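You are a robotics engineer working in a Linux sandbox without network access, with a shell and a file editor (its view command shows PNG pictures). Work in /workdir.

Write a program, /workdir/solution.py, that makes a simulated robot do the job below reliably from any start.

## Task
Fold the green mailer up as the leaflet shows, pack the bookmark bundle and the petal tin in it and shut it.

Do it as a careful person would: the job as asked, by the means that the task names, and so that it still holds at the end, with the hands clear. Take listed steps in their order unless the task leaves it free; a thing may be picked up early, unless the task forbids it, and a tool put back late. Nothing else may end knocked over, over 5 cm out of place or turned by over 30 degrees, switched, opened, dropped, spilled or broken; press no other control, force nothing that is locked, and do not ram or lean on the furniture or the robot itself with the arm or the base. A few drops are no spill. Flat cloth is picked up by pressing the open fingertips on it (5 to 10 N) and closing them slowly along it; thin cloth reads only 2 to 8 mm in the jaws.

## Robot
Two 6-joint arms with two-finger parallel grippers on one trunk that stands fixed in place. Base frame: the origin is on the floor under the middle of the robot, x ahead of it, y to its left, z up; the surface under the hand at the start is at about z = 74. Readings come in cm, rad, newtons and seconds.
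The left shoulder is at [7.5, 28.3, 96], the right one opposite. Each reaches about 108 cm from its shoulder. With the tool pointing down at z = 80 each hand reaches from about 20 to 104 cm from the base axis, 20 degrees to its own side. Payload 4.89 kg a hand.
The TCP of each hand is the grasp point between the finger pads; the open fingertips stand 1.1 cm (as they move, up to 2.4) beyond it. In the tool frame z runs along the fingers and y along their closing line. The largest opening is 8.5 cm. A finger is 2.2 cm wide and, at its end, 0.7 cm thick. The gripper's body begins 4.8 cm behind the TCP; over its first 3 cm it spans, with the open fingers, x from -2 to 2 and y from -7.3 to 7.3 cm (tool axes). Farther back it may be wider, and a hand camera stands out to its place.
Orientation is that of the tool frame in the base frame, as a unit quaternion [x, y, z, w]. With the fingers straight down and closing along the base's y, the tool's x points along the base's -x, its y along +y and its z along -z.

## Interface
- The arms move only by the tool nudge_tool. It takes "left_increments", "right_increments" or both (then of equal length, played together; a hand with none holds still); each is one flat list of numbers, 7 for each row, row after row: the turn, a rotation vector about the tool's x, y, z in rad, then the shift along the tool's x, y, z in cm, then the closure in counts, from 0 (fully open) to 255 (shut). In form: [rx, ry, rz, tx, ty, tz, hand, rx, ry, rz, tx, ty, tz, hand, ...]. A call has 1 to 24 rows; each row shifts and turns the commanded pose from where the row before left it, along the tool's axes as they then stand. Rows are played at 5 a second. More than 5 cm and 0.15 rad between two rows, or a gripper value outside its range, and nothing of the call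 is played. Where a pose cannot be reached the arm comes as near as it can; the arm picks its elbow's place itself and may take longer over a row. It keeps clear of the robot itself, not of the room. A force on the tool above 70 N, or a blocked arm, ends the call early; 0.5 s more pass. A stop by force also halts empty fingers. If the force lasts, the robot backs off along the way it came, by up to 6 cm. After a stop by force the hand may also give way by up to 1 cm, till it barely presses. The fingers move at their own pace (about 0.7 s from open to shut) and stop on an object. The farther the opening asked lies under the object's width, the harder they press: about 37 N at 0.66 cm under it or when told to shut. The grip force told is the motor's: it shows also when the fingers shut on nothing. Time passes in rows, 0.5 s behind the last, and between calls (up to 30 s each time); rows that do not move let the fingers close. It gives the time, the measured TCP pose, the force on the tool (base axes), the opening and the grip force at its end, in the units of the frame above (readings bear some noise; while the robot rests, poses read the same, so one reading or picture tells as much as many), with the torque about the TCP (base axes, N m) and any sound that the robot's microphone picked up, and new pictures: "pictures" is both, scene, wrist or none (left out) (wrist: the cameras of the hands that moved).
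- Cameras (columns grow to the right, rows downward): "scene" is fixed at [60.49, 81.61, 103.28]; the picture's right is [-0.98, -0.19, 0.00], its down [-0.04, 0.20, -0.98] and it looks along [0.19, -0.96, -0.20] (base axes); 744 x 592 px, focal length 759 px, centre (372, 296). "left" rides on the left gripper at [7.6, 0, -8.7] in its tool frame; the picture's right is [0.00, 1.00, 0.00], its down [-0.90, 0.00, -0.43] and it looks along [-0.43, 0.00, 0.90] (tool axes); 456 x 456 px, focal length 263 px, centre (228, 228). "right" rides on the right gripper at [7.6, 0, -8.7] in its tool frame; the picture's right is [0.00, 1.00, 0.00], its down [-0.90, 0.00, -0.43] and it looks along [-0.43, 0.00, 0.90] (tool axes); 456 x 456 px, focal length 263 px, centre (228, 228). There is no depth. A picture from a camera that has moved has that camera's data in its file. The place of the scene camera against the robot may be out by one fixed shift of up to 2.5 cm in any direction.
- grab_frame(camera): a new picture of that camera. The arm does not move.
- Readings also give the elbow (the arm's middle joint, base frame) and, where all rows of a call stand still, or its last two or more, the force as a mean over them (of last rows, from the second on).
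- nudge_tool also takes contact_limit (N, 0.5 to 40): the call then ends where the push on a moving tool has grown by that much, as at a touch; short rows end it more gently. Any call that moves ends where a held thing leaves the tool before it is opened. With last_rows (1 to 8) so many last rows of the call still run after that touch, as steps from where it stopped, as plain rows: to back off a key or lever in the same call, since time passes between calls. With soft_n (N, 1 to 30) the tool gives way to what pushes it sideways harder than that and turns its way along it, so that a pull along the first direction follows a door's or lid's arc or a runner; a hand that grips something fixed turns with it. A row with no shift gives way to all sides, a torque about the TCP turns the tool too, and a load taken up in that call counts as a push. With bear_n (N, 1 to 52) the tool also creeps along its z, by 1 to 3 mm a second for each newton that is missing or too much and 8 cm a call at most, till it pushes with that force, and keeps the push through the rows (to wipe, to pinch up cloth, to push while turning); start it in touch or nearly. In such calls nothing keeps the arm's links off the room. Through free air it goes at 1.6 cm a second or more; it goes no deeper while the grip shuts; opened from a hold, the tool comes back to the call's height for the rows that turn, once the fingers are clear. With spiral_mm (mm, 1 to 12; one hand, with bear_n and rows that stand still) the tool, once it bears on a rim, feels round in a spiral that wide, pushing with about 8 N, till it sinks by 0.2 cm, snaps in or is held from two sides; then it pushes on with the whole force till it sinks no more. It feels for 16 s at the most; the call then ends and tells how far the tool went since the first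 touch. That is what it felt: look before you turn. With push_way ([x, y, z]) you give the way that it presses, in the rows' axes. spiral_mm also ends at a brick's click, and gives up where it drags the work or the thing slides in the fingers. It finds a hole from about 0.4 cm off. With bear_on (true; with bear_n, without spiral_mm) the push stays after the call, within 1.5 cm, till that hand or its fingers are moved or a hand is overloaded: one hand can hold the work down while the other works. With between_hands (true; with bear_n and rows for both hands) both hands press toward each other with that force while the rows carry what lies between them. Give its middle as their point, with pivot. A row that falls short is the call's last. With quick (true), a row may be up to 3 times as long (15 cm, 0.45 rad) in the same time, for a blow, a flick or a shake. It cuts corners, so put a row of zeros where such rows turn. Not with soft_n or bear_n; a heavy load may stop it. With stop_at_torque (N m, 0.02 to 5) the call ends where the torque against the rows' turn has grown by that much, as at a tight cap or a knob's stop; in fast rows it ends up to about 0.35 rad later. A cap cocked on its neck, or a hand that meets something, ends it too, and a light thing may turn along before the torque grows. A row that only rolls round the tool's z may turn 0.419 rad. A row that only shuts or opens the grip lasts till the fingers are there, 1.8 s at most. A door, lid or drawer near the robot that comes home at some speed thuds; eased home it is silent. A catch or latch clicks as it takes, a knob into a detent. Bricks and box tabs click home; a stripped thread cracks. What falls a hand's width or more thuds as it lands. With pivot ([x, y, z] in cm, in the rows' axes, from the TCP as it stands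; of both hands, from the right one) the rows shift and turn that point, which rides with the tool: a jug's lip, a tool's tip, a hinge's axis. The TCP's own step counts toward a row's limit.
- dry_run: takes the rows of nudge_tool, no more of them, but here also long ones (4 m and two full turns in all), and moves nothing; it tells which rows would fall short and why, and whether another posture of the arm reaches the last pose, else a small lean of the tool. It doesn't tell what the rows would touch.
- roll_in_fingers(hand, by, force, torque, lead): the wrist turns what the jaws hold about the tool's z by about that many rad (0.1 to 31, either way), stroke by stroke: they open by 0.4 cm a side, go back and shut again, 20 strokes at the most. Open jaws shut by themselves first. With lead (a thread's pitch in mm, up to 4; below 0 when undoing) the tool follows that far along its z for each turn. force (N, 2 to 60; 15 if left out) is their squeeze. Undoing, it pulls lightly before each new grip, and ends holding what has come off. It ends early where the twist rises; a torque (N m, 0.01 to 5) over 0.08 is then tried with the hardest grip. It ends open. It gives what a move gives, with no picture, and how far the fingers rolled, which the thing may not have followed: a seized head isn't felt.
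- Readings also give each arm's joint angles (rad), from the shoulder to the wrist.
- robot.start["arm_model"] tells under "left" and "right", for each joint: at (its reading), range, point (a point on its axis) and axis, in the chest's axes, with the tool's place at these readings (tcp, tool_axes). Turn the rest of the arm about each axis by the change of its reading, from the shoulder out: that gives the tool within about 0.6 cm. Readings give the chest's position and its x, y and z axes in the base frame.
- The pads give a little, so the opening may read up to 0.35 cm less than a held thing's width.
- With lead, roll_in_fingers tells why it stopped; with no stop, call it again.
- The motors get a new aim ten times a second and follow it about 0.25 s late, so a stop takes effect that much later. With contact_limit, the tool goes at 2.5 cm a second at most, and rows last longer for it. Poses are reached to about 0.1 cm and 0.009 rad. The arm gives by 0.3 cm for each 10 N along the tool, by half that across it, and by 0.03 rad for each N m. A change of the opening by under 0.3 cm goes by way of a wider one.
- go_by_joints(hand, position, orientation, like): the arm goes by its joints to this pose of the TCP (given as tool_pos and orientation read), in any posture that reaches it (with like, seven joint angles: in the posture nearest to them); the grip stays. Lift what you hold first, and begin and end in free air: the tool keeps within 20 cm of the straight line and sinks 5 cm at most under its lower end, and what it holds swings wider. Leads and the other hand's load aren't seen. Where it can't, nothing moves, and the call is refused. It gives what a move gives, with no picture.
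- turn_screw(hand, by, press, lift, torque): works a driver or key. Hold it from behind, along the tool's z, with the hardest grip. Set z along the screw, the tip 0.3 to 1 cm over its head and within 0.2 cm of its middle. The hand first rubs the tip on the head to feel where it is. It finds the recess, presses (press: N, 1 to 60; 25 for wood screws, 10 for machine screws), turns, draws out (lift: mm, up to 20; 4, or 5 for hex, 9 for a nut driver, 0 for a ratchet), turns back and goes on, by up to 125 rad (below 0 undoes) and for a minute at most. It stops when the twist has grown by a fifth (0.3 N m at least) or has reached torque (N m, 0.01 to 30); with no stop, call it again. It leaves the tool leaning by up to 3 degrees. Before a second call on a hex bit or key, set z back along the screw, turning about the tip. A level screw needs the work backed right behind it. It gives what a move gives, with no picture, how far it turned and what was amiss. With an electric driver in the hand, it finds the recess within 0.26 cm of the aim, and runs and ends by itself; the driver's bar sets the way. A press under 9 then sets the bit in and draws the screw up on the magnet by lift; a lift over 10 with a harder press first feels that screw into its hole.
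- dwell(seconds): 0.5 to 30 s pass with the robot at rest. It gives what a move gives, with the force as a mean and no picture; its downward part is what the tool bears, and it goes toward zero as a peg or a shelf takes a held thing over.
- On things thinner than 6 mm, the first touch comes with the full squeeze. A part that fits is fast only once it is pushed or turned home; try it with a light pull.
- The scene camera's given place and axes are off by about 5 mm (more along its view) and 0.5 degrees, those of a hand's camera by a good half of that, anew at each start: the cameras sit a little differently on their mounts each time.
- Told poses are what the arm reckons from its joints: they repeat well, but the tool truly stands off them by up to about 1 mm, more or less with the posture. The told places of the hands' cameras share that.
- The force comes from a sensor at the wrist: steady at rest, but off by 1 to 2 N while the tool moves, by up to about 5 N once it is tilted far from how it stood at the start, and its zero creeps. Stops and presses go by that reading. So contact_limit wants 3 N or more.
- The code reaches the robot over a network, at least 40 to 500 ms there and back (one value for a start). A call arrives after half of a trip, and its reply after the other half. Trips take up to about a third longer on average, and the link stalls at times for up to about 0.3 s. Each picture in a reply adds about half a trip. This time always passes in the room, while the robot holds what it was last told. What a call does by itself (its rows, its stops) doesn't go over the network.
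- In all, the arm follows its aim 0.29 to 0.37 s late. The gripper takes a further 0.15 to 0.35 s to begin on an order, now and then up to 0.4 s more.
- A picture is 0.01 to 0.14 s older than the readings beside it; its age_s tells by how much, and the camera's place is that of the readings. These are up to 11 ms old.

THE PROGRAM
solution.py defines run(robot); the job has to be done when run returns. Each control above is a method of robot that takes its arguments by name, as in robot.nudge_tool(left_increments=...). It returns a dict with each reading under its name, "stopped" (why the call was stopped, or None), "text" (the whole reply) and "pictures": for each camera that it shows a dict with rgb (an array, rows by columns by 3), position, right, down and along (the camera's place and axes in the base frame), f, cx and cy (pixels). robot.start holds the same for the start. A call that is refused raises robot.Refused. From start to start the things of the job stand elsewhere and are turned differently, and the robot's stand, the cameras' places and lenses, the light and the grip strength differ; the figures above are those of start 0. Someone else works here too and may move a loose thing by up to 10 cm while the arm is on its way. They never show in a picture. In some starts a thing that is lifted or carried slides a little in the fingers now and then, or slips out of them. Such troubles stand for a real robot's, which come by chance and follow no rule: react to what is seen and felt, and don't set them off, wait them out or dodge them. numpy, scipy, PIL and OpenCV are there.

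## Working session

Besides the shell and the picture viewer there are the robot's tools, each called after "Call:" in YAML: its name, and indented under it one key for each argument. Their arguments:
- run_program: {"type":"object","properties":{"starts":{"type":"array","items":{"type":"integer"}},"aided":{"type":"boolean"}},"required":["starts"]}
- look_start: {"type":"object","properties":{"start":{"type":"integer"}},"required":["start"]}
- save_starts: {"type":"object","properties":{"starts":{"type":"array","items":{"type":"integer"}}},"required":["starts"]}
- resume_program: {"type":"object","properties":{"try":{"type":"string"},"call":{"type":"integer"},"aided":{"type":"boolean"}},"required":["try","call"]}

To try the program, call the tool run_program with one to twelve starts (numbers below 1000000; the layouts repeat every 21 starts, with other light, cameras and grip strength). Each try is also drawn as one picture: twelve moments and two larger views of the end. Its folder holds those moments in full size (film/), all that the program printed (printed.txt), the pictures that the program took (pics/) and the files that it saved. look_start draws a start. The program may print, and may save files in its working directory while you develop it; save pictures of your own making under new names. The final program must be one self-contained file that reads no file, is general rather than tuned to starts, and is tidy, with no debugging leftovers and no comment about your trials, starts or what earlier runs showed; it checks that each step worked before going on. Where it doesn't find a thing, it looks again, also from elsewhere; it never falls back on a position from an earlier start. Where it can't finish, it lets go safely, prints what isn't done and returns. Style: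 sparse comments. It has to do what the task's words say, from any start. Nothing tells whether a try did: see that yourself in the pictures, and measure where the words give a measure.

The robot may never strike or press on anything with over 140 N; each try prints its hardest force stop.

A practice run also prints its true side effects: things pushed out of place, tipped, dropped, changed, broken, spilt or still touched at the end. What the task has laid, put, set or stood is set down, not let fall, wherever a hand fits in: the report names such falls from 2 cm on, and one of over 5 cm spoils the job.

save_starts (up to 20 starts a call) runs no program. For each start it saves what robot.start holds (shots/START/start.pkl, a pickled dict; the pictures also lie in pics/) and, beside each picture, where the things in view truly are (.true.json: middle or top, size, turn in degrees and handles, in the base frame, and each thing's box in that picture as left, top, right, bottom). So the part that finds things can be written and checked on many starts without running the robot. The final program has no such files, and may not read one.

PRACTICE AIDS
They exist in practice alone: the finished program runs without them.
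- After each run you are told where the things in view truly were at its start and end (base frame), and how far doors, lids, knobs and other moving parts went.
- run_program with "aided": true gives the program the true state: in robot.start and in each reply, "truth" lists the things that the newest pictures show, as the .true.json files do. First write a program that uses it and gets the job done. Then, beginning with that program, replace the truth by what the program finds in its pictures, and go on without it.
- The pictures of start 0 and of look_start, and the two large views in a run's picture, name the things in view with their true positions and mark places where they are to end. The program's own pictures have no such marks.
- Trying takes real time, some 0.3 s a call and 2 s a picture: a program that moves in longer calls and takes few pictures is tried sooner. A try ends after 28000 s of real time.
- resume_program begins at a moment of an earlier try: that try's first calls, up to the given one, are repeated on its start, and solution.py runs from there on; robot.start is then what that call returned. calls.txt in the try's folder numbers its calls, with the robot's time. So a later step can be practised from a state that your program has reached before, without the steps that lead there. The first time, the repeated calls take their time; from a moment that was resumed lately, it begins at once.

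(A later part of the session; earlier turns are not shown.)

```bash
cd /workdir; ls; ls dev dev/p; wc -l dev/p/*; cat dev/mk; ls runs | tail -20
```

```text
__pycache__
dev
pics
runs
shots
solution.py
start0
tmp
dev:
base0.py
lab.py
last
logs
mk
mock.py
ops0_proven.py
p
p_041
p_old
sheet.py
vis.py

dev/p:
core.py
dev.py
find.py
job.py
model.py
moves.py
ops0.py
  227 dev/p/core.py
  110 dev/p/dev.py
  155 dev/p/find.py
  545 dev/p/job.py
  247 dev/p/model.py
  148 dev/p/moves.py
  301 dev/p/ops0.py
 1733 total
#!/bin/bash
# mk "OPT updates" [run ck]   (mk final = no dev part)
cd /workdir; : > solution.py
for p in core model find moves job; do cat dev/p/$p.py >> solution.py; done
if [ "$1" != final ]; then
cat dev/p/dev.py >> solution.py; echo "OPT.update($1)" >> solution.py
if [ -n "$2" ]; then f=$(ls runs/$2*/ck_$3.json); echo "CK = json.loads('''$(cat $f)''')" >> solution.py; python3 -c "import json;print('resume','$(basename $(dirname $f))',json.load(open('$f'))['n'])"; fi
[ -n "$EXTRA" ] && cat $EXTRA >> solution.py
fi
python3 -m py_compile solution.py
038_start22
039_start22
039_start24
039_start34
039_start37
040_start24
041_start21
041_start22
041_start23
041_start24
041_start29
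041_start4
042_start24
043_start24
044_start21
044_start23
044_start24
044_start26
044_start27
044_start29
```

```bash
cd /workdir; cat dev/p/core.py; cat dev/p/moves.py
```

```text
import itertools

import cv2
import numpy as np
from scipy import ndimage
from scipy.spatial.transform import Rotation

TABLE = 74.0
TIP = 2.4
FULL = 8.53
STIFFNESS = 20.0
RIGHT, LEFT = 1, -1
NAME = {RIGHT: "right", LEFT: "left"}
X, Y, UP = np.eye(3)
HALF = 0.15
GREEN, PINK = 0.06, 0.12


class Trouble(Exception):
    pass


class Setback(Trouble):
    pass


def vec(*values):
    return np.array(values, float)


def unit(v):
    return v / np.linalg.norm(v)


def cos(degrees):
    return np.cos(np.radians(degrees))


def sin(degrees):
    return np.sin(np.radians(degrees))


def wrap(degrees):
    return (degrees + 180) % 360 - 180


def ramp(x, xs, ys):
    return float(np.interp(x, xs, ys))


def way(azimuth):
    return np.stack([cos(azimuth), sin(azimuth), 0 * azimuth], axis=-1)


def azimuth(v):
    return np.degrees(np.arctan2(v[1], v[0]))


def turn(axis, degrees):
    return Rotation.from_rotvec(np.asarray(axis, float) * np.radians(degrees)).as_matrix()


def attitude(camera, lean=0.0, toward=0.0):
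    """Fingers down, the hand's camera on the given side, the wrist leaning toward an azimuth."""
    return turn(way(toward + 90), lean) @ turn(UP, camera) @ np.diag([1.0, -1.0, -1.0])


def reach_of_fingers(gap):
    """How far the fingertips stand behind their place when shut."""
    return np.sqrt(5.715 ** 2 - (gap / 2 - 0.55) ** 2) - 5.69


class Pose:
    """Where the ends of the shut fingers are, the tool's axes, and the opening."""

    def __init__(self, p, R, gap=0.0):
        self.p, self.R, self.gap = np.asarray(p, float), R, gap

    @property
    def tcp(self):
        return self.p - TIP * self.R[:, 2]

    @property
    def wrist(self):
        return self.p - 26.6 * self.R[:, 2]

    def moved(self, shift):
        return Pose(self.p + shift, self.R, self.gap)

    def raised(self, height):
        return self.moved(UP * height)

    def backed(self, length):
        return self.moved(-length * self.R[:, 2])

    def opened(self, gap):
        return Pose(self.p, self.R, gap)

    def turned(self, R, about):
        return Pose(about + R @ (self.p - about), R @ self.R, self.gap)


def touching(point, push, R, gap=0.0):
    """The pose in which the fingertips, pushing along push, just touch a face at point."""
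    n = R.T @ unit(push)
    ahead = reach_of_fingers(gap)
    corners = [vec(x, y * (gap / 2 + thick), ahead - back)
               for x in (-1, 1) for y in (-1, 1) for thick, back in ((0.6, 0.05), (1.2, 0.7))]
    lead = max(c @ n for c in corners)
    return Pose(point - lead * unit(push), R, gap)


def shoulder(side):
    return vec(6, -42 * side, 96)


def spare_reach(side, pose):
    return 89 - np.linalg.norm(pose.wrist - shoulder(side))


def viewpoint(target, bearing, lean, distance, gap=0.0):
    """The pose in which the hand's camera sees the target from that side and distance."""
    R = attitude(bearing, lean, bearing)
    return Pose(target - R @ (distance * vec(-0.12, 0, 1) + vec(7.6, 0, -8.7 - TIP)), R, gap)


class Place:
    """A frame on the table. The mailer's has x to its right side and y to its lid."""

    def __init__(self, x, y, yaw):
        self.o, self.yaw, self.M = vec(x, y, TABLE), yaw, turn(UP, yaw)

    def point(self, p):
        return self.o + np.asarray(p, float) @ self.M.T

    def local(self, p):
        return (p - self.o) @ self.M

    def pose(self, pose, side):
        """A pose of this frame in the base frame; mirrored for the left side."""
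        mirror = np.diag([side, 1.0, 1.0])
        return Pose(self.point(mirror @ pose.p), self.M @ mirror @ pose.R @ np.diag([1.0, side, 1.0]), pose.gap)

    def toward(self, goal, about=np.zeros(3)):
        """The places on the way to goal, turning about a point of this frame."""
        start, shift, swing = self.point(about), goal.point(about) - self.point(about), wrap(goal.yaw - self.yaw)
        places = []
        for t in np.linspace(0, 1, int(max(np.linalg.norm(shift) / 2, abs(swing) / 5)) + 2):
            yaw = self.yaw + t * swing
            places.append(Place(*(start + t * shift - turn(UP, yaw) @ about)[:2], yaw))
        return places


class Arms:
    def __init__(self, robot):
        self.robot, self.now = robot, robot.start
        self.aim = {side: self.measured(side, FULL) for side in NAME}

    def read(self, side, what):
        return np.array(self.now[f"{NAME[side]}_{what}"], float)

    def measured(self, side, gap=None):
        R = Rotation.from_quat(self.read(side, "orientation")).as_matrix()
        return Pose(self.read(side, "tool_pos") + TIP * R[:, 2], R, self.gap(side) if gap is None else gap)

    def gap(self, side):
        return float(self.read(side, "finger_gap"))

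    def force(self, side):
        return self.read(side, "wrist_force")

    @staticmethod
    def lean_and_heading(side, pose):
        """The heading is counted so that the wrist's last joint never has to pass its stop."""
        up = -pose.R[:, 2]
        axis = np.cross(UP, up)
        lean = axis / max(np.linalg.norm(axis), 1e-9) * np.arccos(np.clip(up[2], -1, 1))
        heading = azimuth(Rotation.from_rotvec(-lean).apply(pose.R[:, 0]))
        out = pose.wrist - shoulder(side)
        middle = azimuth(out) - side * np.degrees(np.arcsin(13.3 / max(np.hypot(*out[:2]), 20))) + 180
        return lean, middle + wrap(heading - middle)

    def steps(self, side, path, stride, swing):
        out, a = [], self.aim[side]
        for b in path:
            (lean_a, head_a), (lean_b, head_b) = self.lean_and_heading(side, a), self.lean_and_heading(side, b)
            if abs(wrap(head_b - head_a)) < 20:
                head_b = head_a + wrap(head_b - head_a)
            angle = np.hypot(np.linalg.norm(lean_b - lean_a), np.radians(head_b - head_a))
            n = max(1, int(np.ceil(max(np.linalg.norm(b.p - a.p) / stride, angle / swing) - 1e-6)))
            for t in np.arange(1, n + 1) / n:
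                R = Rotation.from_rotvec(lean_a + t * (lean_b - lean_a)).as_matrix()
                out.append(Pose(a.p + t * (b.p - a.p), R @ attitude(head_a + t * (head_b - head_a)), b.gap))
            a = b
        return out

    def rows(self, side, steps):
        out, a = [], self.aim[side]
        for b in steps:
            out += [*Rotation.from_matrix(a.R.T @ b.R).as_rotvec(), *(a.R.T @ (b.tcp - a.tcp)),
                    round(255 * np.clip(1 - b.gap / FULL, 0, 1))]
            a = b
        return [float(v) for v in out]

    def play(self, paths, speed=18.0, swing=0.12, **options):
        """Moves the hands along their paths together. Gives why it was stopped, if it was."""
        plan = {side: self.steps(side, path, speed / 5, swing) for side, path in paths.items()}
        n = max(map(len, plan.values()))
        plan = {side: steps + steps[-1:] * (n - len(steps)) for side, steps in plan.items()}
        for i in range(0, n, 24):
            part = {side: steps[i:i + 24] for side, steps in plan.items()}
            rows = {f"{NAME[side]}_increments": self.rows(side, steps) for side, steps in part.items()}
            self.now = self.robot.nudge_tool(**rows, **options)
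            why = self.now["stopped"]
            self.aim.update({side: steps[-1] for side, steps in part.items()})
            if why or "out of reach" in self.now["text"]:
                self.aim = {side: self.measured(side, aim.gap) for side, aim in self.aim.items()}
                return why or "out of reach"
        return None

    def move(self, paths, **options):
        """Like play, where nothing should stop the hands. Card may spring out of the fingers."""
        why = self.play(paths, **options)
        if why and "left the tool" in why:
            why = self.play({side: path[-1:] for side, path in paths.items()}, **options)
        if why:
            raise Setback(why)


FRONT_HINGE, BACK_HINGE, LID_HINGE = vec(0, -5.65, HALF), vec(0, 5.65, HALF), vec(0, 5.95, 5.94)
LID_LENGTH = 10.92
HUB = vec(0, 4.7, 0)


def sweep(pose_at, start, end, step=8.0):
    return [pose_at(a) for a in np.linspace(start, end, int(abs(end - start) / step) + 2)]


def notch(x, y, slope=0.0):
    """An inner corner of the blank's outline, and the outward normals of its two edges."""
    return vec(x, y, 0), np.array([np.sign(x) * X, unit(vec(np.sign(x) * slope, np.sign(y), 0)), UP])


def cages(sense):
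    """Pairs of opposite notches in which two fingers can turn the blank in that sense."""
    pairs = [(notch(14.2 * sense, -5.77), notch(-14.2 * sense, 5.77))]
    pairs += [(notch(14.2 * s, -5.77), notch(-8.25 * s, 21.72, 0.36)) for s in (1, -1)]
    return pairs + [pair[::-1] for pair in pairs]


def in_notch(side, place, corner, normals, leaning, clear=0.15):
    """Shut fingers that stand on the table in a notch: upright, or leaning toward their shoulder."""
    home = azimuth(shoulder(side) - place.point(corner))
    R = attitude(home, 30 * leaning, home)
    size = np.abs(normals @ turn(UP, home - place.yaw)) @ vec(0.35 if leaning else 1.1, 0.55, 0)
    spot = place.point(corner + np.linalg.solve(normals, size + vec(clear, clear, 0)))
    return Pose(spot + leaning * (0.17 * way(home) - 1.1 * R[:, 0]), R)


# The poses below are the right hand's, in the mailer's frame. The left hand's are their mirror images.

def on_panel(hinge, out, up, angle, r, R):
    """Fingertips behind a panel that has swung from out toward up, r from its hinge."""
    along, push = out * cos(angle) + up * sin(angle), up * cos(angle) - out * sin(angle)
    return touching(hinge + r * along - HALF * push, push, R)


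def base_press():
    return touching(vec(0, 2.5, 2 * HALF), -UP, attitude(0, 30, 30))


def front_push(angle):
    R = attitude(-90, ramp(angle, (0, 140), (45, 20)), -90)
    return on_panel(FRONT_HINGE + 3 * X, -Y, UP, angle, ramp(angle, (0, 140), (5.2, 4.0)), R)


def tow_grip(angle, gap):
    return Pose(FRONT_HINGE + 1.5 * UP, attitude(180), gap).turned(turn(X, 90 - angle), FRONT_HINGE)


def front_grip(angle, gap):
    return Pose(FRONT_HINGE + vec(4.3, 0, 2.0), attitude(0, 25, 0), gap).turned(turn(X, 90 - angle), FRONT_HINGE)


def rolling_press(lean):
    spot = vec(0, -2.4, 2 * HALF)
    return Pose(spot + Y, attitude(-90)).turned(turn(X, lean), spot)


def back_push(angle):
    R = attitude(90, ramp(angle, (10, 50, 90, 138), (45, 65, 50, 30)), 90)
    return on_panel(BACK_HINGE, Y, UP, angle, ramp(angle, (55, 105), (21.0, 8.5)), R)


def back_ear_push(angle):
    wall = ramp(angle, (0, 40, 100, 160), (72, 77, 72, 59))
    R = attitude(0, ramp(angle, (40, 160), (42, 20)), ramp(angle, (0, 50, 160), (12, 0, -70)))
    hinge = BACK_HINGE + vec(9, 1.5 * cos(wall), 1.5 * sin(wall))
    return on_panel(hinge, X, vec(0, -sin(wall), cos(wall)), angle, 3.5, R)


def front_ear_push(angle, wall=82):
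    hinge = FRONT_HINGE + vec(9, -2 * cos(wall), 2 * sin(wall))
    return on_panel(hinge, X, vec(0, sin(wall), cos(wall)), angle, 3.3, attitude(-90, 90 - wall, -90))


def ear_grip(gap):
    return Pose(vec(9.08, 0.95, 0.82), attitude(-90, 28, -90), gap)


def brace(angle, roll):
    """The open hand lies on its side with one finger behind the back wall and the other over the base."""
    R = turn(X, -roll) @ attitude(180, 77, 0)
    corner = R @ vec(-1.1, FULL / 2, reach_of_fingers(FULL))
    return Pose(vec(7.9, 5.76, 3.3) - corner, R, FULL).turned(turn(X, angle - 87), BACK_HINGE)


def flap_push(angle):
    R = turn(X, ramp(angle, (20, 70), (0, 9))) @ attitude(-90, 45, 0)
    return on_panel(vec(9.32, -0.5, HALF), X, UP, angle, 11.0, R)


def roll_push(angle):
    """The inner finger rolls the inner wall over the ears while the outer one stays behind the outer wall."""
    top, lean = min(0.8 * angle, 90), ramp(angle, (45, 90, 135, 170), (45, 25, 10, 0))
    R = attitude(-90, lean, 0)
    along, push = vec(-sin(angle), 0, cos(angle)), vec(-cos(angle), 0, -sin(angle))
    across = vec(cos(lean), 0, -sin(lean))
    lead = max(0, *(-(thick * across + back * R[:, 2]) @ push for thick, back in ((0.6, 0.05), (1.2, 0.7))))
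    edge = vec(9.32 - 0.67 * sin(top), -0.5, 5.96 + 0.67 * cos(top)) + 4.4 * along - (HALF + lead) * push
    gap = max(0.0, (9.47 + ramp(angle, (135, 180), (0.3, 0)) - edge[0]) / cos(lean))
    return Pose(edge + across * gap / 2 - R[:, 2] * reach_of_fingers(gap), turn(X, 9) @ R, gap)


def wall_grip(gap):
    return Pose(vec(8.98, -2.5, 2.2), attitude(-90, 18, -90), gap)


def wall_press():
    R = attitude(0, 15, 0)
    return Pose(vec(9.47, -2.5, 6.15) + 0.5 * R[:, 0], R)


def lid_axes(angle):
    return vec(0, -sin(angle), cos(angle)), vec(0, -cos(angle), -sin(angle))


LID_END = LID_HINGE + LID_LENGTH * lid_axes(-3)[0]


def wing_push(angle):
    along, inward = lid_axes(-3)
    R = attitude(-90, 25, ramp(angle, (0, 60, 170), (15, 0, -80)))
    return on_panel(LID_HINGE + 8.2 * X + 5.8 * along, X, inward, angle, 3.7, R)


def tuck_grip(angle, gap):
    return Pose(LID_END + X + 2 * UP, attitude(0, 20, 0), gap).turned(turn(X, angle - 3), LID_END)


def lid_push(lid, gap=4.1):
    """One finger leads the lid down while the other keeps the tuck bent in."""
    tuck = ramp(lid, (0, 55, 66, 74, 90), (105, 108, 108, 100, 90))
    lean = ramp(lid, (20, 55, 63, 74, 90), (0, 22, 22, 10, 0))
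    down, behind = lid_axes(lid + tuck)
    drop = (HALF * cos(tuck) - HALF + gap * cos(lid - lean)) / sin(tuck)
    front = LID_HINGE + 2 * X + LID_LENGTH * lid_axes(lid)[0] + drop * down - HALF * behind
    R = attitude(0, lean, -90)
    return Pose(front + vec(0, cos(lean), sin(lean)) * gap / 2 - R[:, 2] * reach_of_fingers(gap), R, gap)


def tuck_push(angle):
    end = lid_push(-3)
    tip = end.p - Y * (end.gap / 2 + 0.3)
    return end.moved(LID_END + turn(X, angle - 105) @ (tip - LID_END) - tip)
```

```bash
cd /workdir; cat dev/p/job.py
```

```text
SURVEY = [((72, 32), 0, 32, 56), ((88, 18), 0, 30, 48), ((80, 45), 50, 30, 48), ((52, 52), 60, 30, 48)]
OVERHANG_DEPTH, TURNING_DEPTH, WORK_DEPTH = 5.5, 15.0, 9.5
LATCHED = {"outer": 90, "top": 81, "inner": 98, "front ear": 90, "back ear": 90}
CARD, WALL = 0.32, 0.94


class Job:
    def __init__(self, robot):
        self.arms = Arms(robot)
        self.mounts = {side: np.zeros(6) for side in NAME}
        self.box = self.edge = self.extent = None
        self.fast = {}
        self.bundle = Thing("bookmark bundle", 13.0, 4.5, 1.7, 3.9)
        self.tin = Thing("petal tin", 5.2, 5.2, 1.9, 0.0)

    def steps(self):
        return [
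            ("find the mailer and the things to pack", self.survey),
            ("make room for folding", self.make_room),
            ("bring the mailer to the table's edge", self.bring_blank),
            ("raise the front wall", self.raise_front),
            ("raise the back wall", self.raise_back),
            ("turn the ears in", self.turn_ears),
            ("roll the side walls over the ears", self.roll_sides),
            ("pack the bookmark bundle", lambda: self.pack(self.bundle, CARD)),
            ("pack the petal tin", lambda: self.pack(self.tin, CARD + self.bundle.height)),
            ("fold the lid's wings and tuck flap", self.fold_lid_flaps),
            ("shut the lid", self.shut_lid),
        ]

    def insist(self, done, action, failure, tries=3):
        """Repeats an action, which ends with a look at the mailer, till it has worked."""
        for _ in range(tries):
            if done():
                return
            try:
                action()
            except Setback:
                self.let_go()
                self.look()
        if not done():
            raise Trouble(failure)

    # Moving

    def work(self, paths, **options):
        self.arms.move({side: [self.box.pose(pose, side) for pose in path] for side, path in paths.items()}, **options)

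    def do(self, side, *path, **options):
        self.work({side: path}, **options)

    def press(self, side, pose, newtons):
        self.do(side, pose.raised(5), pose.raised(1))
        self.do(side, pose.raised(-newtons / STIFFNESS), speed=2.5)

    def check_grip(self, side, thickness):
        if not thickness - 0.2 < self.arms.gap(side) < thickness + 0.4:
            raise Setback("the grip missed")

    def let_go(self):
        free = {side: self.arms.measured(side, min(self.arms.gap(side) + 2.5, FULL)) for side in NAME}
        self.arms.play({side: [pose, pose, pose, pose.backed(8)] for side, pose in free.items()}, speed=10)

    def travel(self, goals):
        """Takes hands to poses high above the table, rising first."""
        paths = {}
        for side, goal in goals.items():
            aim = self.arms.aim[side]
            paths[side] = [aim.raised(max(0, TABLE + 18 - aim.p[2])), goal]
        self.arms.move(paths, speed=24, swing=0.145)

    def rest(self, *sides):
        self.travel({side: Pose(vec(46, 42 if side == LEFT else -35, TABLE + 24), attitude(180)) for side in sides})

    def within_reach(self, side, pose):
        """The table may end at a wall, which the right forearm has to stay off."""
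        wall = max(self.extent[1], self.edge.local(vec(70, -58, 0))[0])
        return spare_reach(side, pose) > 0 and (side == LEFT or self.edge.local(pose.wrist)[0] + 19 < wall)

    def work_place(self, depth, turned=0.0):
        """A place that far inside the table's edge, between the arms, with the front wall toward the robot."""
        lateral = self.edge.local(vec(70, 6, 0))[0]
        return Place(*self.edge.point(vec(lateral, depth, 0))[:2], self.edge.yaw + turned)

    # Looking

    def views(self, poses):
        self.travel(poses)
        return [View(self.arms.robot.grab_frame(camera=NAME[side])["pictures"][NAME[side]], self.mounts[side])
                for side in poses]

    def survey_views(self):
        for (x, y), inward, lean, distance in SURVEY:
            yield self.views({side: viewpoint(vec(x, -y * side, TABLE), 180 - inward * side, lean, distance)
                              for side in NAME})

    def views_of_box(self, sides, distance):
        target = self.box.point(vec(0, 3, 3))
        return self.views({side: viewpoint(target, 180 + 45 * side, 32, distance) for side in sides})

    def look(self, expected=None, sides=NAME, distance=42):
        expected = expected or {}
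        self.box = self.box.folded(expected)
        for farther in (0, 0, 10):
            views = self.views_of_box(sides, distance + farther)
            box = measure(self.box, views, expected, self.fast)
            if confirmed(box, views, share=0.45):
                moved, self.box = np.linalg.norm(box.o - self.box.o), box
                if moved < 4:
                    return views
        raise Trouble("the mailer can't be made out")

    def look_at_blank(self):
        self.box = find_blank(self.views_of_box(NAME, 50))
        self.box = self.box or next(filter(None, map(find_blank, self.survey_views())), None)
        if not self.box:
            raise Trouble("the mailer is out of sight")

    def survey(self):
        views = []
        for more in self.survey_views():
            views += more
            self.box = find_blank(views)
            self.edge, self.extent = self.box and find_table_edge(views, self.box) or (None, None)
            for thing in (self.bundle, self.tin):
                thing.place = thing.place or find_thing(thing, more)
            if self.edge and self.bundle.place and self.tin.place:
                return
        raise Trouble("not everything is in sight")

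    def calibrate(self):
        """Finds how the cameras sit on the hands, from views all round the flat blank."""
        views = []
        for side in NAME:
            self.rest(-side)
            for bearing, lean in ((-90 * side, 6), (180, 12), (90 * side, 6)):
                views += self.views({side: viewpoint(self.box.point(HUB), bearing, lean, 37)})
        self.box = fit(self.box, views, dict(x=2, y=2, yaw=5), list(self.mounts.values()))
        self.rest(LEFT)

    # Handling the things to pack

    def spot(self, thing):
        """Finds the thing from close by, searching the table where it has gone. Gives the hand and its way home."""
        for _ in range(4):
            top = thing.place.point(thing.height * UP)
            side = min(NAME, key=lambda side: np.linalg.norm(top - shoulder(side)))
            home = azimuth(vec(40, -20 * side, 0) - top)
            poses = [viewpoint(top, home, lean, 26, FULL) for lean in (5, 15, 25, 35, 45)]
            self.rest(-side)
            place = find_thing(thing, self.views({side: next((pose for pose in poses if self.within_reach(side, pose)), poses[-1])}))
            if place and np.linalg.norm(place.o - thing.place.o) < 4:
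                thing.place = place
                return side, home
            thing.place = place or next(filter(None, (find_thing(thing, views) for views in self.survey_views())), thing.place)
        raise Trouble(f"the {thing.name} is out of sight")

    def draw_near(self, thing, side, home, length):
        """Pulls the thing toward home with leaning fingertips behind it."""
        behind = ((thing.place.o - thing.place.point(thing.rim)) @ way(home)).max() + 1
        start = touching(thing.place.o - behind * way(home) + 0.4 * UP, -UP, attitude(home, 33, home), 2.5)
        end = start.moved((length + 1) * way(home))
        self.arms.move({side: [start.moved(vec(0, 0, 6) + 2 * way(home))]})
        self.arms.play({side: [start.raised(3), start, end]}, contact_limit=10)
        self.arms.move({side: [self.arms.aim[side].moved(3 * UP - way(home))]})

    def pick(self, thing):
        """Grips the thing from straight above and gives the hand that holds it."""
        for _ in range(6):
            side, home = self.spot(thing)
            place = thing.place
            camera = home if thing.round else min(place.yaw, place.yaw + 180, key=lambda yaw: abs(wrap(yaw - home)))
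            grip = touching(place.point(0.6 * UP), -UP, attitude(camera), thing.width).opened(FULL)
            short = next((k for k in range(20) if self.within_reach(side, grip.moved(k * way(home) + 6 * UP))), 20)
            if short:
                self.draw_near(thing, side, home, short + 2)
                thing.place = Place(*(place.o + (short + 2) * way(home))[:2], place.yaw)
                continue
            self.arms.move({side: [grip.raised(4)]})
            if not self.arms.play({side: [grip]}, contact_limit=6):
                self.arms.play({side: [grip.opened(0)]})
                if abs(self.arms.gap(side) - thing.width) < 0.6:
                    return side
            free = self.arms.aim[side].opened(FULL)
            self.arms.move({side: [free, free.raised(5)]})
        raise Trouble(f"the {thing.name} can't be gripped")

    def carry(self, thing, side, *path):
        """Sets the held thing down at the end of the path; or back where it was, if it meets something too high."""
        path = [self.arms.aim[side], *path]
        for way_there in (path, path[::-1]):
            self.arms.play({side: way_there[1:-1]}, speed=14)
            if self.arms.gap(side) > 1:
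                self.arms.play({side: [way_there[-1].raised(-1)]}, speed=2.5, contact_limit=4)
            if self.arms.gap(side) < 1 or self.arms.measured(side).p[2] < way_there[-1].p[2] + 1:
                break
        free = self.arms.measured(side, thing.width + 0.8)
        thing.place = Place(*free.p[:2], thing.place.yaw)
        self.arms.move({side: [free, free, free.raised(9)]}, speed=10)

    def room_at(self, points):
        """How far points lie from all that the mailer and the hands will sweep over."""
        work = self.work_place(WORK_DEPTH).local(points)
        room = [off_blank(place.local(points)) for place in self.route()]
        room.append(np.linalg.norm(work[..., :2], axis=-1) - 28)
        room.append(np.hypot(np.maximum(np.abs(work[..., 0]) - 32, 0), work[..., 1]) - 3)
        return np.min(room, axis=0)

    def in_the_way(self, thing):
        return self.room_at(thing.place.point(thing.rim)).min() < 1.5

    def set_aside(self, thing, other):
        side = self.pick(thing)
        grip, rim = self.arms.aim[side], thing.place.point(thing.rim) - thing.place.o
        spots = self.edge.point(grid(np.arange(self.extent[0], self.extent[1]), np.arange(32), 0)).reshape(-1, 3)
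        on_table = self.edge.local(spots[:, None] + rim).min(axis=1)[:, :2] > (self.extent[0] + 2, 3)
        spots = spots[on_table.all(axis=1) & (np.linalg.norm(spots - other.place.o, axis=1) > 16)]
        ends = [grip.moved(spot - thing.place.o) for spot in spots[self.room_at(spots[:, None] + rim).min(axis=1) > 3]]
        ends = [end for end in ends if self.within_reach(side, end.raised(16))] or [grip]
        end = min(ends, key=lambda end: np.linalg.norm(end.p - grip.p))
        self.carry(thing, side, grip.raised(1.2), end.raised(1.2), end)

    def make_room(self):
        for thing, other in itertools.permutations((self.bundle, self.tin)):
            for _ in range(4):
                if self.in_the_way(thing):
                    self.set_aside(thing, other)
                    self.spot(thing)
            if self.in_the_way(thing):
                raise Trouble(f"no room for the {thing.name}")

    # Sliding the flat blank

    def route(self):
        """The blank's way to the table's edge. A long turn is made close to the edge, clear of what stands behind."""
        goal = self.work_place(OVERHANG_DEPTH)
        stops, swing = [self.box, goal], wrap(goal.yaw - self.box.yaw)
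        if abs(swing) > 50:
            hub, yaws = self.work_place(TURNING_DEPTH).o, (self.box.yaw, goal.yaw - 40 * np.sign(swing))
            stops[1:1] = [Place(*(hub - turn(UP, yaw) @ HUB)[:2], yaw) for yaw in yaws]
        return [self.box] + [place for a, b in zip(stops, stops[1:]) for place in a.toward(b, HUB)[1:]]

    def followed(self, route, fingers):
        """The part of the route that these fingers can follow. Leaning ones would climb the card pushing outward."""
        farthest = dict.fromkeys(NAME, np.inf)
        for i, place in enumerate(route):
            tips = {side: in_notch(side, place, *finger) for side, finger in fingers.items()}
            if abs(wrap(azimuth(tips[LEFT].p - tips[RIGHT].p) - 90)) > 80:
                return route[:i]
            for side, tip in tips.items():
                distance = -spare_reach(side, tip)
                outward = fingers[side][-1] and distance > farthest[side] + 1
                if outward or not self.within_reach(side, tip.raised(8)) or self.edge.local(tip.p)[1] < -5:
                    return route[:i]
                farthest[side] = min(farthest[side], distance)
        return route

    def slide_blank(self):
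        """Cages the blank between two fingers that press lightly on the table, and slides it as far as they can."""
        def paths(places, lift=0.0, **options):
            return {side: [in_notch(side, place, *finger, **options).raised(lift - depth[side]) for place in places]
                    for side, finger in fingers.items()}

        route, depth = self.route(), dict.fromkeys(NAME, 0.14)
        pairs = cages(np.sign(wrap(route[-1].yaw - route[0].yaw)) or 1)
        choices = [{RIGHT: (*right, leaning == RIGHT), LEFT: (*left, leaning == LEFT)}
                   for leaning in (None, RIGHT, LEFT) for right, left in pairs]
        fingers = max(choices, key=lambda fingers: len(self.followed(route, fingers)))
        route = self.followed(route, fingers)
        if len(route) < 2:
            raise Trouble("the mailer is out of reach")
        self.travel({side: path[0] for side, path in paths(route[:1], 8, clear=1.2).items()})
        free = {side: self.arms.force(side)[2] for side in NAME}
        self.arms.move(paths(route[:1], clear=1.2), speed=8)
        for side in NAME:
            depth[side] += np.clip((3 + free[side] - self.arms.force(side)[2]) / STIFFNESS, -0.08, 0.12)
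        self.arms.move(paths(route[:1] * 2 + route), speed=8)
        self.arms.move(paths(route[-1:], 4, clear=1.2), speed=10)
        self.box = self.box.moved_to(route[-1])

    def lies_at(self, goal, across, deep, degrees):
        lateral, depth, _ = goal.local(self.box.o)
        return abs(lateral) < across and abs(depth) < deep and abs(wrap(self.box.yaw - goal.yaw)) < degrees

    def at_the_edge(self):
        return self.lies_at(self.work_place(OVERHANG_DEPTH), 3, 1.8, 10)

    def bring_blank(self):
        for _ in range(10):
            self.look_at_blank()
            if self.at_the_edge():
                return self.calibrate()
            try:
                self.slide_blank()
            except Setback:
                self.let_go()
        raise Trouble("the mailer doesn't follow the fingers")

    # Folding the box

    def folded(self, name, degrees):
        return self.box.folds[name] >= degrees

    def push_front(self):
        if not self.at_the_edge():
            self.bring_blank()
        hold, start = base_press(), front_push(-28)
        self.work({LEFT: [hold.raised(8)], RIGHT: [start.moved(vec(0, -5, 12))]})
        self.press(LEFT, hold, 20)
        self.do(RIGHT, start.moved(-5 * Y), start, speed=10)
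        self.do(RIGHT, *sweep(front_push, -28, 140), *[front_push(140)] * 2)
        self.do(RIGHT, *sweep(front_push, 140, 60, 12), front_push(60).moved(vec(4, -4, 8)))
        self.do(LEFT, hold.raised(6), speed=10)
        self.look({"front": 72})

    def raise_front(self):
        self.insist(lambda: self.folded("front", 50), self.push_front, "the front wall stays down")

    def tow(self, goal):
        """Slides the mailer by its front wall."""
        def pull():
            angle = self.box.folds["front"] - 3
            self.rest(RIGHT)
            self.travel({LEFT: self.box.pose(tow_grip(angle, 3.4).backed(9).raised(6), LEFT)})
            self.do(LEFT, tow_grip(angle, 3.4).backed(9), tow_grip(angle, 3.4), tow_grip(angle, 0), speed=10)
            self.check_grip(LEFT, CARD)
            self.arms.move({LEFT: [place.pose(tow_grip(angle, 0), LEFT) for place in self.box.toward(goal)]}, speed=10)
            self.box = self.box.moved_to(goal)
            self.do(LEFT, tow_grip(angle, 3.4), tow_grip(angle, 3.4).backed(9), speed=10)
            self.look({"front": angle})

        self.insist(lambda: self.lies_at(goal, 2.5, 2, 7), pull, "the mailer can't be slid")

    def push_back(self):
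        self.tow(self.work_place(WORK_DEPTH - 0.5, -120))
        start, leans = back_push(-6), [pose.raised(-1.1) for pose in sweep(rolling_press, 15, 48, 5)]
        self.rest(RIGHT)
        self.work({LEFT: [rolling_press(15).raised(12)], RIGHT: [start.moved(vec(0, 5, 14))]})
        self.press(LEFT, rolling_press(15), 22)
        self.work({RIGHT: [start.moved(4 * Y), start], LEFT: leans}, speed=12)
        self.do(RIGHT, *sweep(back_push, 0, 138, 5.5))
        self.do(RIGHT, *sweep(back_push, 138, 100), back_push(100).moved(8 * Y), back_push(100).moved(vec(0, 14, 12)))
        self.do(LEFT, *leans[::-1], rolling_press(10).raised(-1.1))
        self.do(LEFT, rolling_press(10).raised(12), speed=10)
        self.look({"back": 64, "front": 58})

    def raise_back(self):
        self.insist(lambda: self.folded("back", 48), self.push_back, "the back wall stays down")

    def square_up(self):
        self.tow(self.work_place(WORK_DEPTH))
        self.rest(RIGHT, LEFT)

    def grab_front(self, side, angle):
        self.do(side, front_grip(angle, 5).backed(9))
        self.do(side, front_grip(angle, 5), front_grip(angle, 0), speed=10)
        self.check_grip(side, CARD)

    def drop_front(self, side, angle):
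        self.do(side, front_grip(angle, 0), front_grip(angle, 3.5), front_grip(angle, 3.5).backed(9), speed=10)

    def push_ears(self, side):
        self.square_up()
        self.grab_front(-side, self.box.folds["front"])
        self.do(-side, front_grip(82, 0).raised(-0.6), speed=5)
        for name, push, back in (("back ear", back_ear_push, 12), ("front ear", front_ear_push, 8)):
            if not self.folded((name, side), 76):
                self.do(side, push(-35).backed(back), push(-35))
                self.do(side, *sweep(push, -35, 165, 9.6))
                self.do(side, *sweep(push, 165, 68, 14), push(68).backed(back))
        self.drop_front(-side, 75)
        self.look({("back ear", side): 85, ("front ear", side): 85, "front": 73, "back": 58})

    def turn_ears(self):
        for side in (LEFT, RIGHT):
            self.insist(lambda: self.folded(("back ear", side), 76) and self.folded(("front ear", side), 76),
                        lambda: self.push_ears(side), "an ear stays out")

    def square_walls(self):
        """Leaves the left hand holding the left ears together, with both walls upright."""
        self.grab_front(LEFT, self.box.folds["front"])
        self.work({RIGHT: [brace(50, 19).backed(9).raised(8), brace(50, 19).backed(9)],
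                   LEFT: [front_grip(92, 0).raised(-0.5)]})
        self.do(RIGHT, *sweep(lambda angle: brace(angle, 19), 50, 87, 6), speed=10)
        free = self.arms.force(RIGHT)[2]
        for depth in (0.3, 0.6, 0.85, 1.1, 1.35):
            self.do(RIGHT, *[brace(87, 12).raised(-depth)] * 2, swing=0.05, speed=3)
            if self.arms.force(RIGHT)[2] > free + 9:
                break
        self.do(LEFT, front_grip(92, 0), front_grip(92, 3), front_grip(92, 3).backed(9), speed=10)
        self.do(LEFT, ear_grip(2.6).backed(9))
        self.do(LEFT, ear_grip(2.6).raised(0.8), ear_grip(2.6).raised(-0.6), speed=8)
        self.do(LEFT, *[ear_grip(0).raised(-0.6)] * 3)
        self.do(RIGHT, brace(82, 20), brace(82, 20).backed(9), brace(82, 20).backed(9).raised(8), speed=10)
        self.check_grip(LEFT, CARD)
        self.grab_front(RIGHT, 92)
        self.do(RIGHT, *[front_grip(86, 0)] * 3, swing=0.04)
        self.drop_front(RIGHT, 86)
        self.look({"front": 86, "back": 87, ("back ear", LEFT): 90, ("front ear", LEFT): 90}, [RIGHT], 32)
        if not all(82 < self.box.folds[name] < 93 for name in ("front", "back")):
            raise Setback("the walls aren't upright")

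    def roll_side(self, side, hold, pivot):
        """Leaves the hand clamping the rolled wall. The other hand holds the mailer, and tilts a flat flap up."""
        if self.folded(("outer", side), 25):
            start = 70
            self.do(side, roll_push(start).moved(vec(10, -4, 10)), roll_push(start).moved(vec(10, 0, 0.5)))
        else:
            start, under = 5, Pose(vec(20.3, -0.5, 0.65), attitude(-90, 45, 0))
            tilted = hold.turned(turn(Y, np.degrees(3.8 / (21.5 + pivot))), pivot * X)
            self.do(side, under.moved(vec(4, -4, 20)))
            self.work({side: [under.moved(vec(4, 0, 10)), under.moved(4 * X)], -side: [tilted]})
            self.do(side, under, speed=10)
            self.do(-side, hold.raised(-0.5), speed=5, swing=0.04)
            self.do(side, *sweep(flap_push, 15, 92, 6))
        self.do(side, *sweep(roll_push, start, 180, 6.5))
        for lift in (0, 0.3, 0.6):
            self.do(side, *[roll_push(180).opened(0).raised(lift)] * 3)
            if self.arms.gap(side) < WALL + 0.15:
                break
        self.check_grip(side, WALL)

    def latch(self, side):
        clamp = roll_push(180)
        self.do(side, *[clamp.opened(2)] * 2, clamp.opened(2).backed(7), speed=10)
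        self.press(side, wall_press(), 15)
        self.do(side, wall_press().raised(4), speed=10)

    def latched(self, side):
        return self.folded(("outer", side), 82) and self.box.folds["top", side] + self.box.folds["inner", side] > 165

    def roll_open_sides(self):
        self.square_up()
        held = next(filter(self.latched, NAME), None)
        if held:
            self.do(held, roll_push(180).opened(2.8).backed(8))
            self.do(held, roll_push(180).opened(2.8), *[roll_push(180).opened(0)] * 2, speed=10)
        else:
            held = RIGHT
            self.square_walls()
            self.roll_side(RIGHT, ear_grip(0), 21.5)
            self.do(LEFT, ear_grip(0), ear_grip(2), ear_grip(2), ear_grip(2).backed(9), speed=10)
        self.roll_side(-held, roll_push(180).opened(0), 9.47)
        self.latch(-held)
        self.latch(held)
        self.box = self.box.folded(self.latched_folds() | {"front": 86, "back": 86})
        self.look()

    @staticmethod
    def latched_folds():
        return {(name, side): angle for name, angle in LATCHED.items() for side in NAME}

    def roll_sides(self):
        self.insist(lambda: all(map(self.latched, NAME)), self.roll_open_sides, "a side wall doesn't latch", 4)
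        self.fast = self.latched_folds()
        self.box = self.box.folded(self.fast)

    # Packing

    def pack(self, thing, height):
        R = attitude(-90) if thing.round else attitude(0, 5, -90)
        inside = touching(vec(0, -0.1, height + 0.6), -UP, R, thing.width).opened(0)
        above = inside.raised(8.5 - height)
        for _ in range(4):
            self.tow(self.work_place(WORK_DEPTH))
            side = self.pick(thing)
            beside = above.moved(vec(20, -3, 0))
            path = [self.box.pose(pose, side) for pose in (beside.raised(-6), beside, above.moved(-1.5 * Y), above, inside)]
            self.carry(thing, side, self.arms.aim[side].raised(1.2), *path)
            self.arms.move({side: [self.arms.aim[side].moved(self.box.M @ vec(4 * side, -8, 6))]})
            place = find_thing(thing, self.look(), TABLE + height)
            if place and (np.abs(self.box.local(place.point(thing.rim))[:, :2]) < (8.8, 5.9)).all():
                return
        raise Trouble(f"the {thing.name} doesn't get in")

    # Shutting

    def grab_wall(self, side):
        self.do(side, wall_grip(2.8).backed(8))
        self.do(side, wall_grip(2.8), wall_grip(0), wall_grip(0).raised(-0.4), speed=10)
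        self.check_grip(side, WALL)

    def drop_wall(self, side):
        self.do(side, wall_grip(0), wall_grip(2.8), wall_grip(2.8), wall_grip(2.8).backed(8), speed=10)

    def push_wing(self, side):
        R, t = self.box.frames()["lid"]
        lean = (self.box.local(R @ (PANELS["lid"].corners[0] + 6 * Y) + t) - LID_HINGE - 6 * lid_axes(-3)[0]) * Y
        start = wing_push(-25).moved(lean)
        self.do(side, start.moved(vec(5, -8, 4)), start.moved(vec(5, 0, 2)), start)
        self.do(side, *[pose.moved(lean) for pose in sweep(wing_push, -25, 175, 7)])
        self.do(side, *[pose.moved(lean) for pose in sweep(wing_push, 175, 75, 12)], wing_push(75).moved(vec(3, -8, 2)))

    def bend_tuck(self):
        start, end = tuck_grip(self.box.folds["tuck"], 3.5), tuck_grip(50, 3)
        self.do(LEFT, start.moved(vec(8, -9, 3)), start.moved(vec(5, -4, 6)), start.backed(6))
        self.do(LEFT, start, start.opened(0), start.opened(0), speed=10)
        self.check_grip(LEFT, CARD)
        self.do(LEFT, *sweep(lambda angle: tuck_grip(angle, 0), self.box.folds["tuck"], 82, 5.2))
        self.do(LEFT, *sweep(lambda angle: tuck_grip(angle, 0), 82, 50, 7), end, end, end.backed(7), end.backed(7).raised(8))

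    def push_lid_flaps(self):
        self.square_up()
        self.grab_wall(LEFT)
        if not self.folded(("wing", RIGHT), 78):
            self.push_wing(RIGHT)
        self.grab_wall(RIGHT)
        self.drop_wall(LEFT)
        if not self.folded(("wing", LEFT), 78):
            self.push_wing(LEFT)
        if not self.folded("tuck", 28):
            self.bend_tuck()
        self.drop_wall(RIGHT)
        self.look({("wing", RIGHT): 87, ("wing", LEFT): 88, "tuck": 41, "lid": -2, "back": 89})

    def fold_lid_flaps(self):
        self.insist(lambda: all(self.folded(("wing", side), 78) for side in NAME) and self.folded("tuck", 28),
                    self.push_lid_flaps, "a flap of the lid stays out")

    def push_lid(self):
        self.rest(RIGHT)
        self.press(RIGHT, wall_press(), 18)
        self.do(LEFT, tuck_push(30).raised(6), tuck_push(30))
        self.do(LEFT, *sweep(tuck_push, 30, 105), speed=8)
        self.do(LEFT, *sweep(lid_push, -3, 90, 2.7), speed=8)
        self.do(LEFT, lid_push(90).raised(8), speed=10)
        self.do(RIGHT, wall_press().raised(8), speed=10)
        self.look({"lid": 91, "tuck": 87})

    def shut_lid(self):
        self.insist(lambda: self.folded("lid", 175 - self.box.folds["back"]), self.push_lid, "the lid stays open", 1)


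def run(robot):
    job = Job(robot)
    steps = job.steps()
    for i, (_, step) in enumerate(steps):
        try:
            step()
        except (Trouble, robot.Refused) as trouble:
            job.let_go()
            print(f"Gave up: {trouble}. Not done: {'; '.join(what for what, _ in steps[i:])}.")
            return
```

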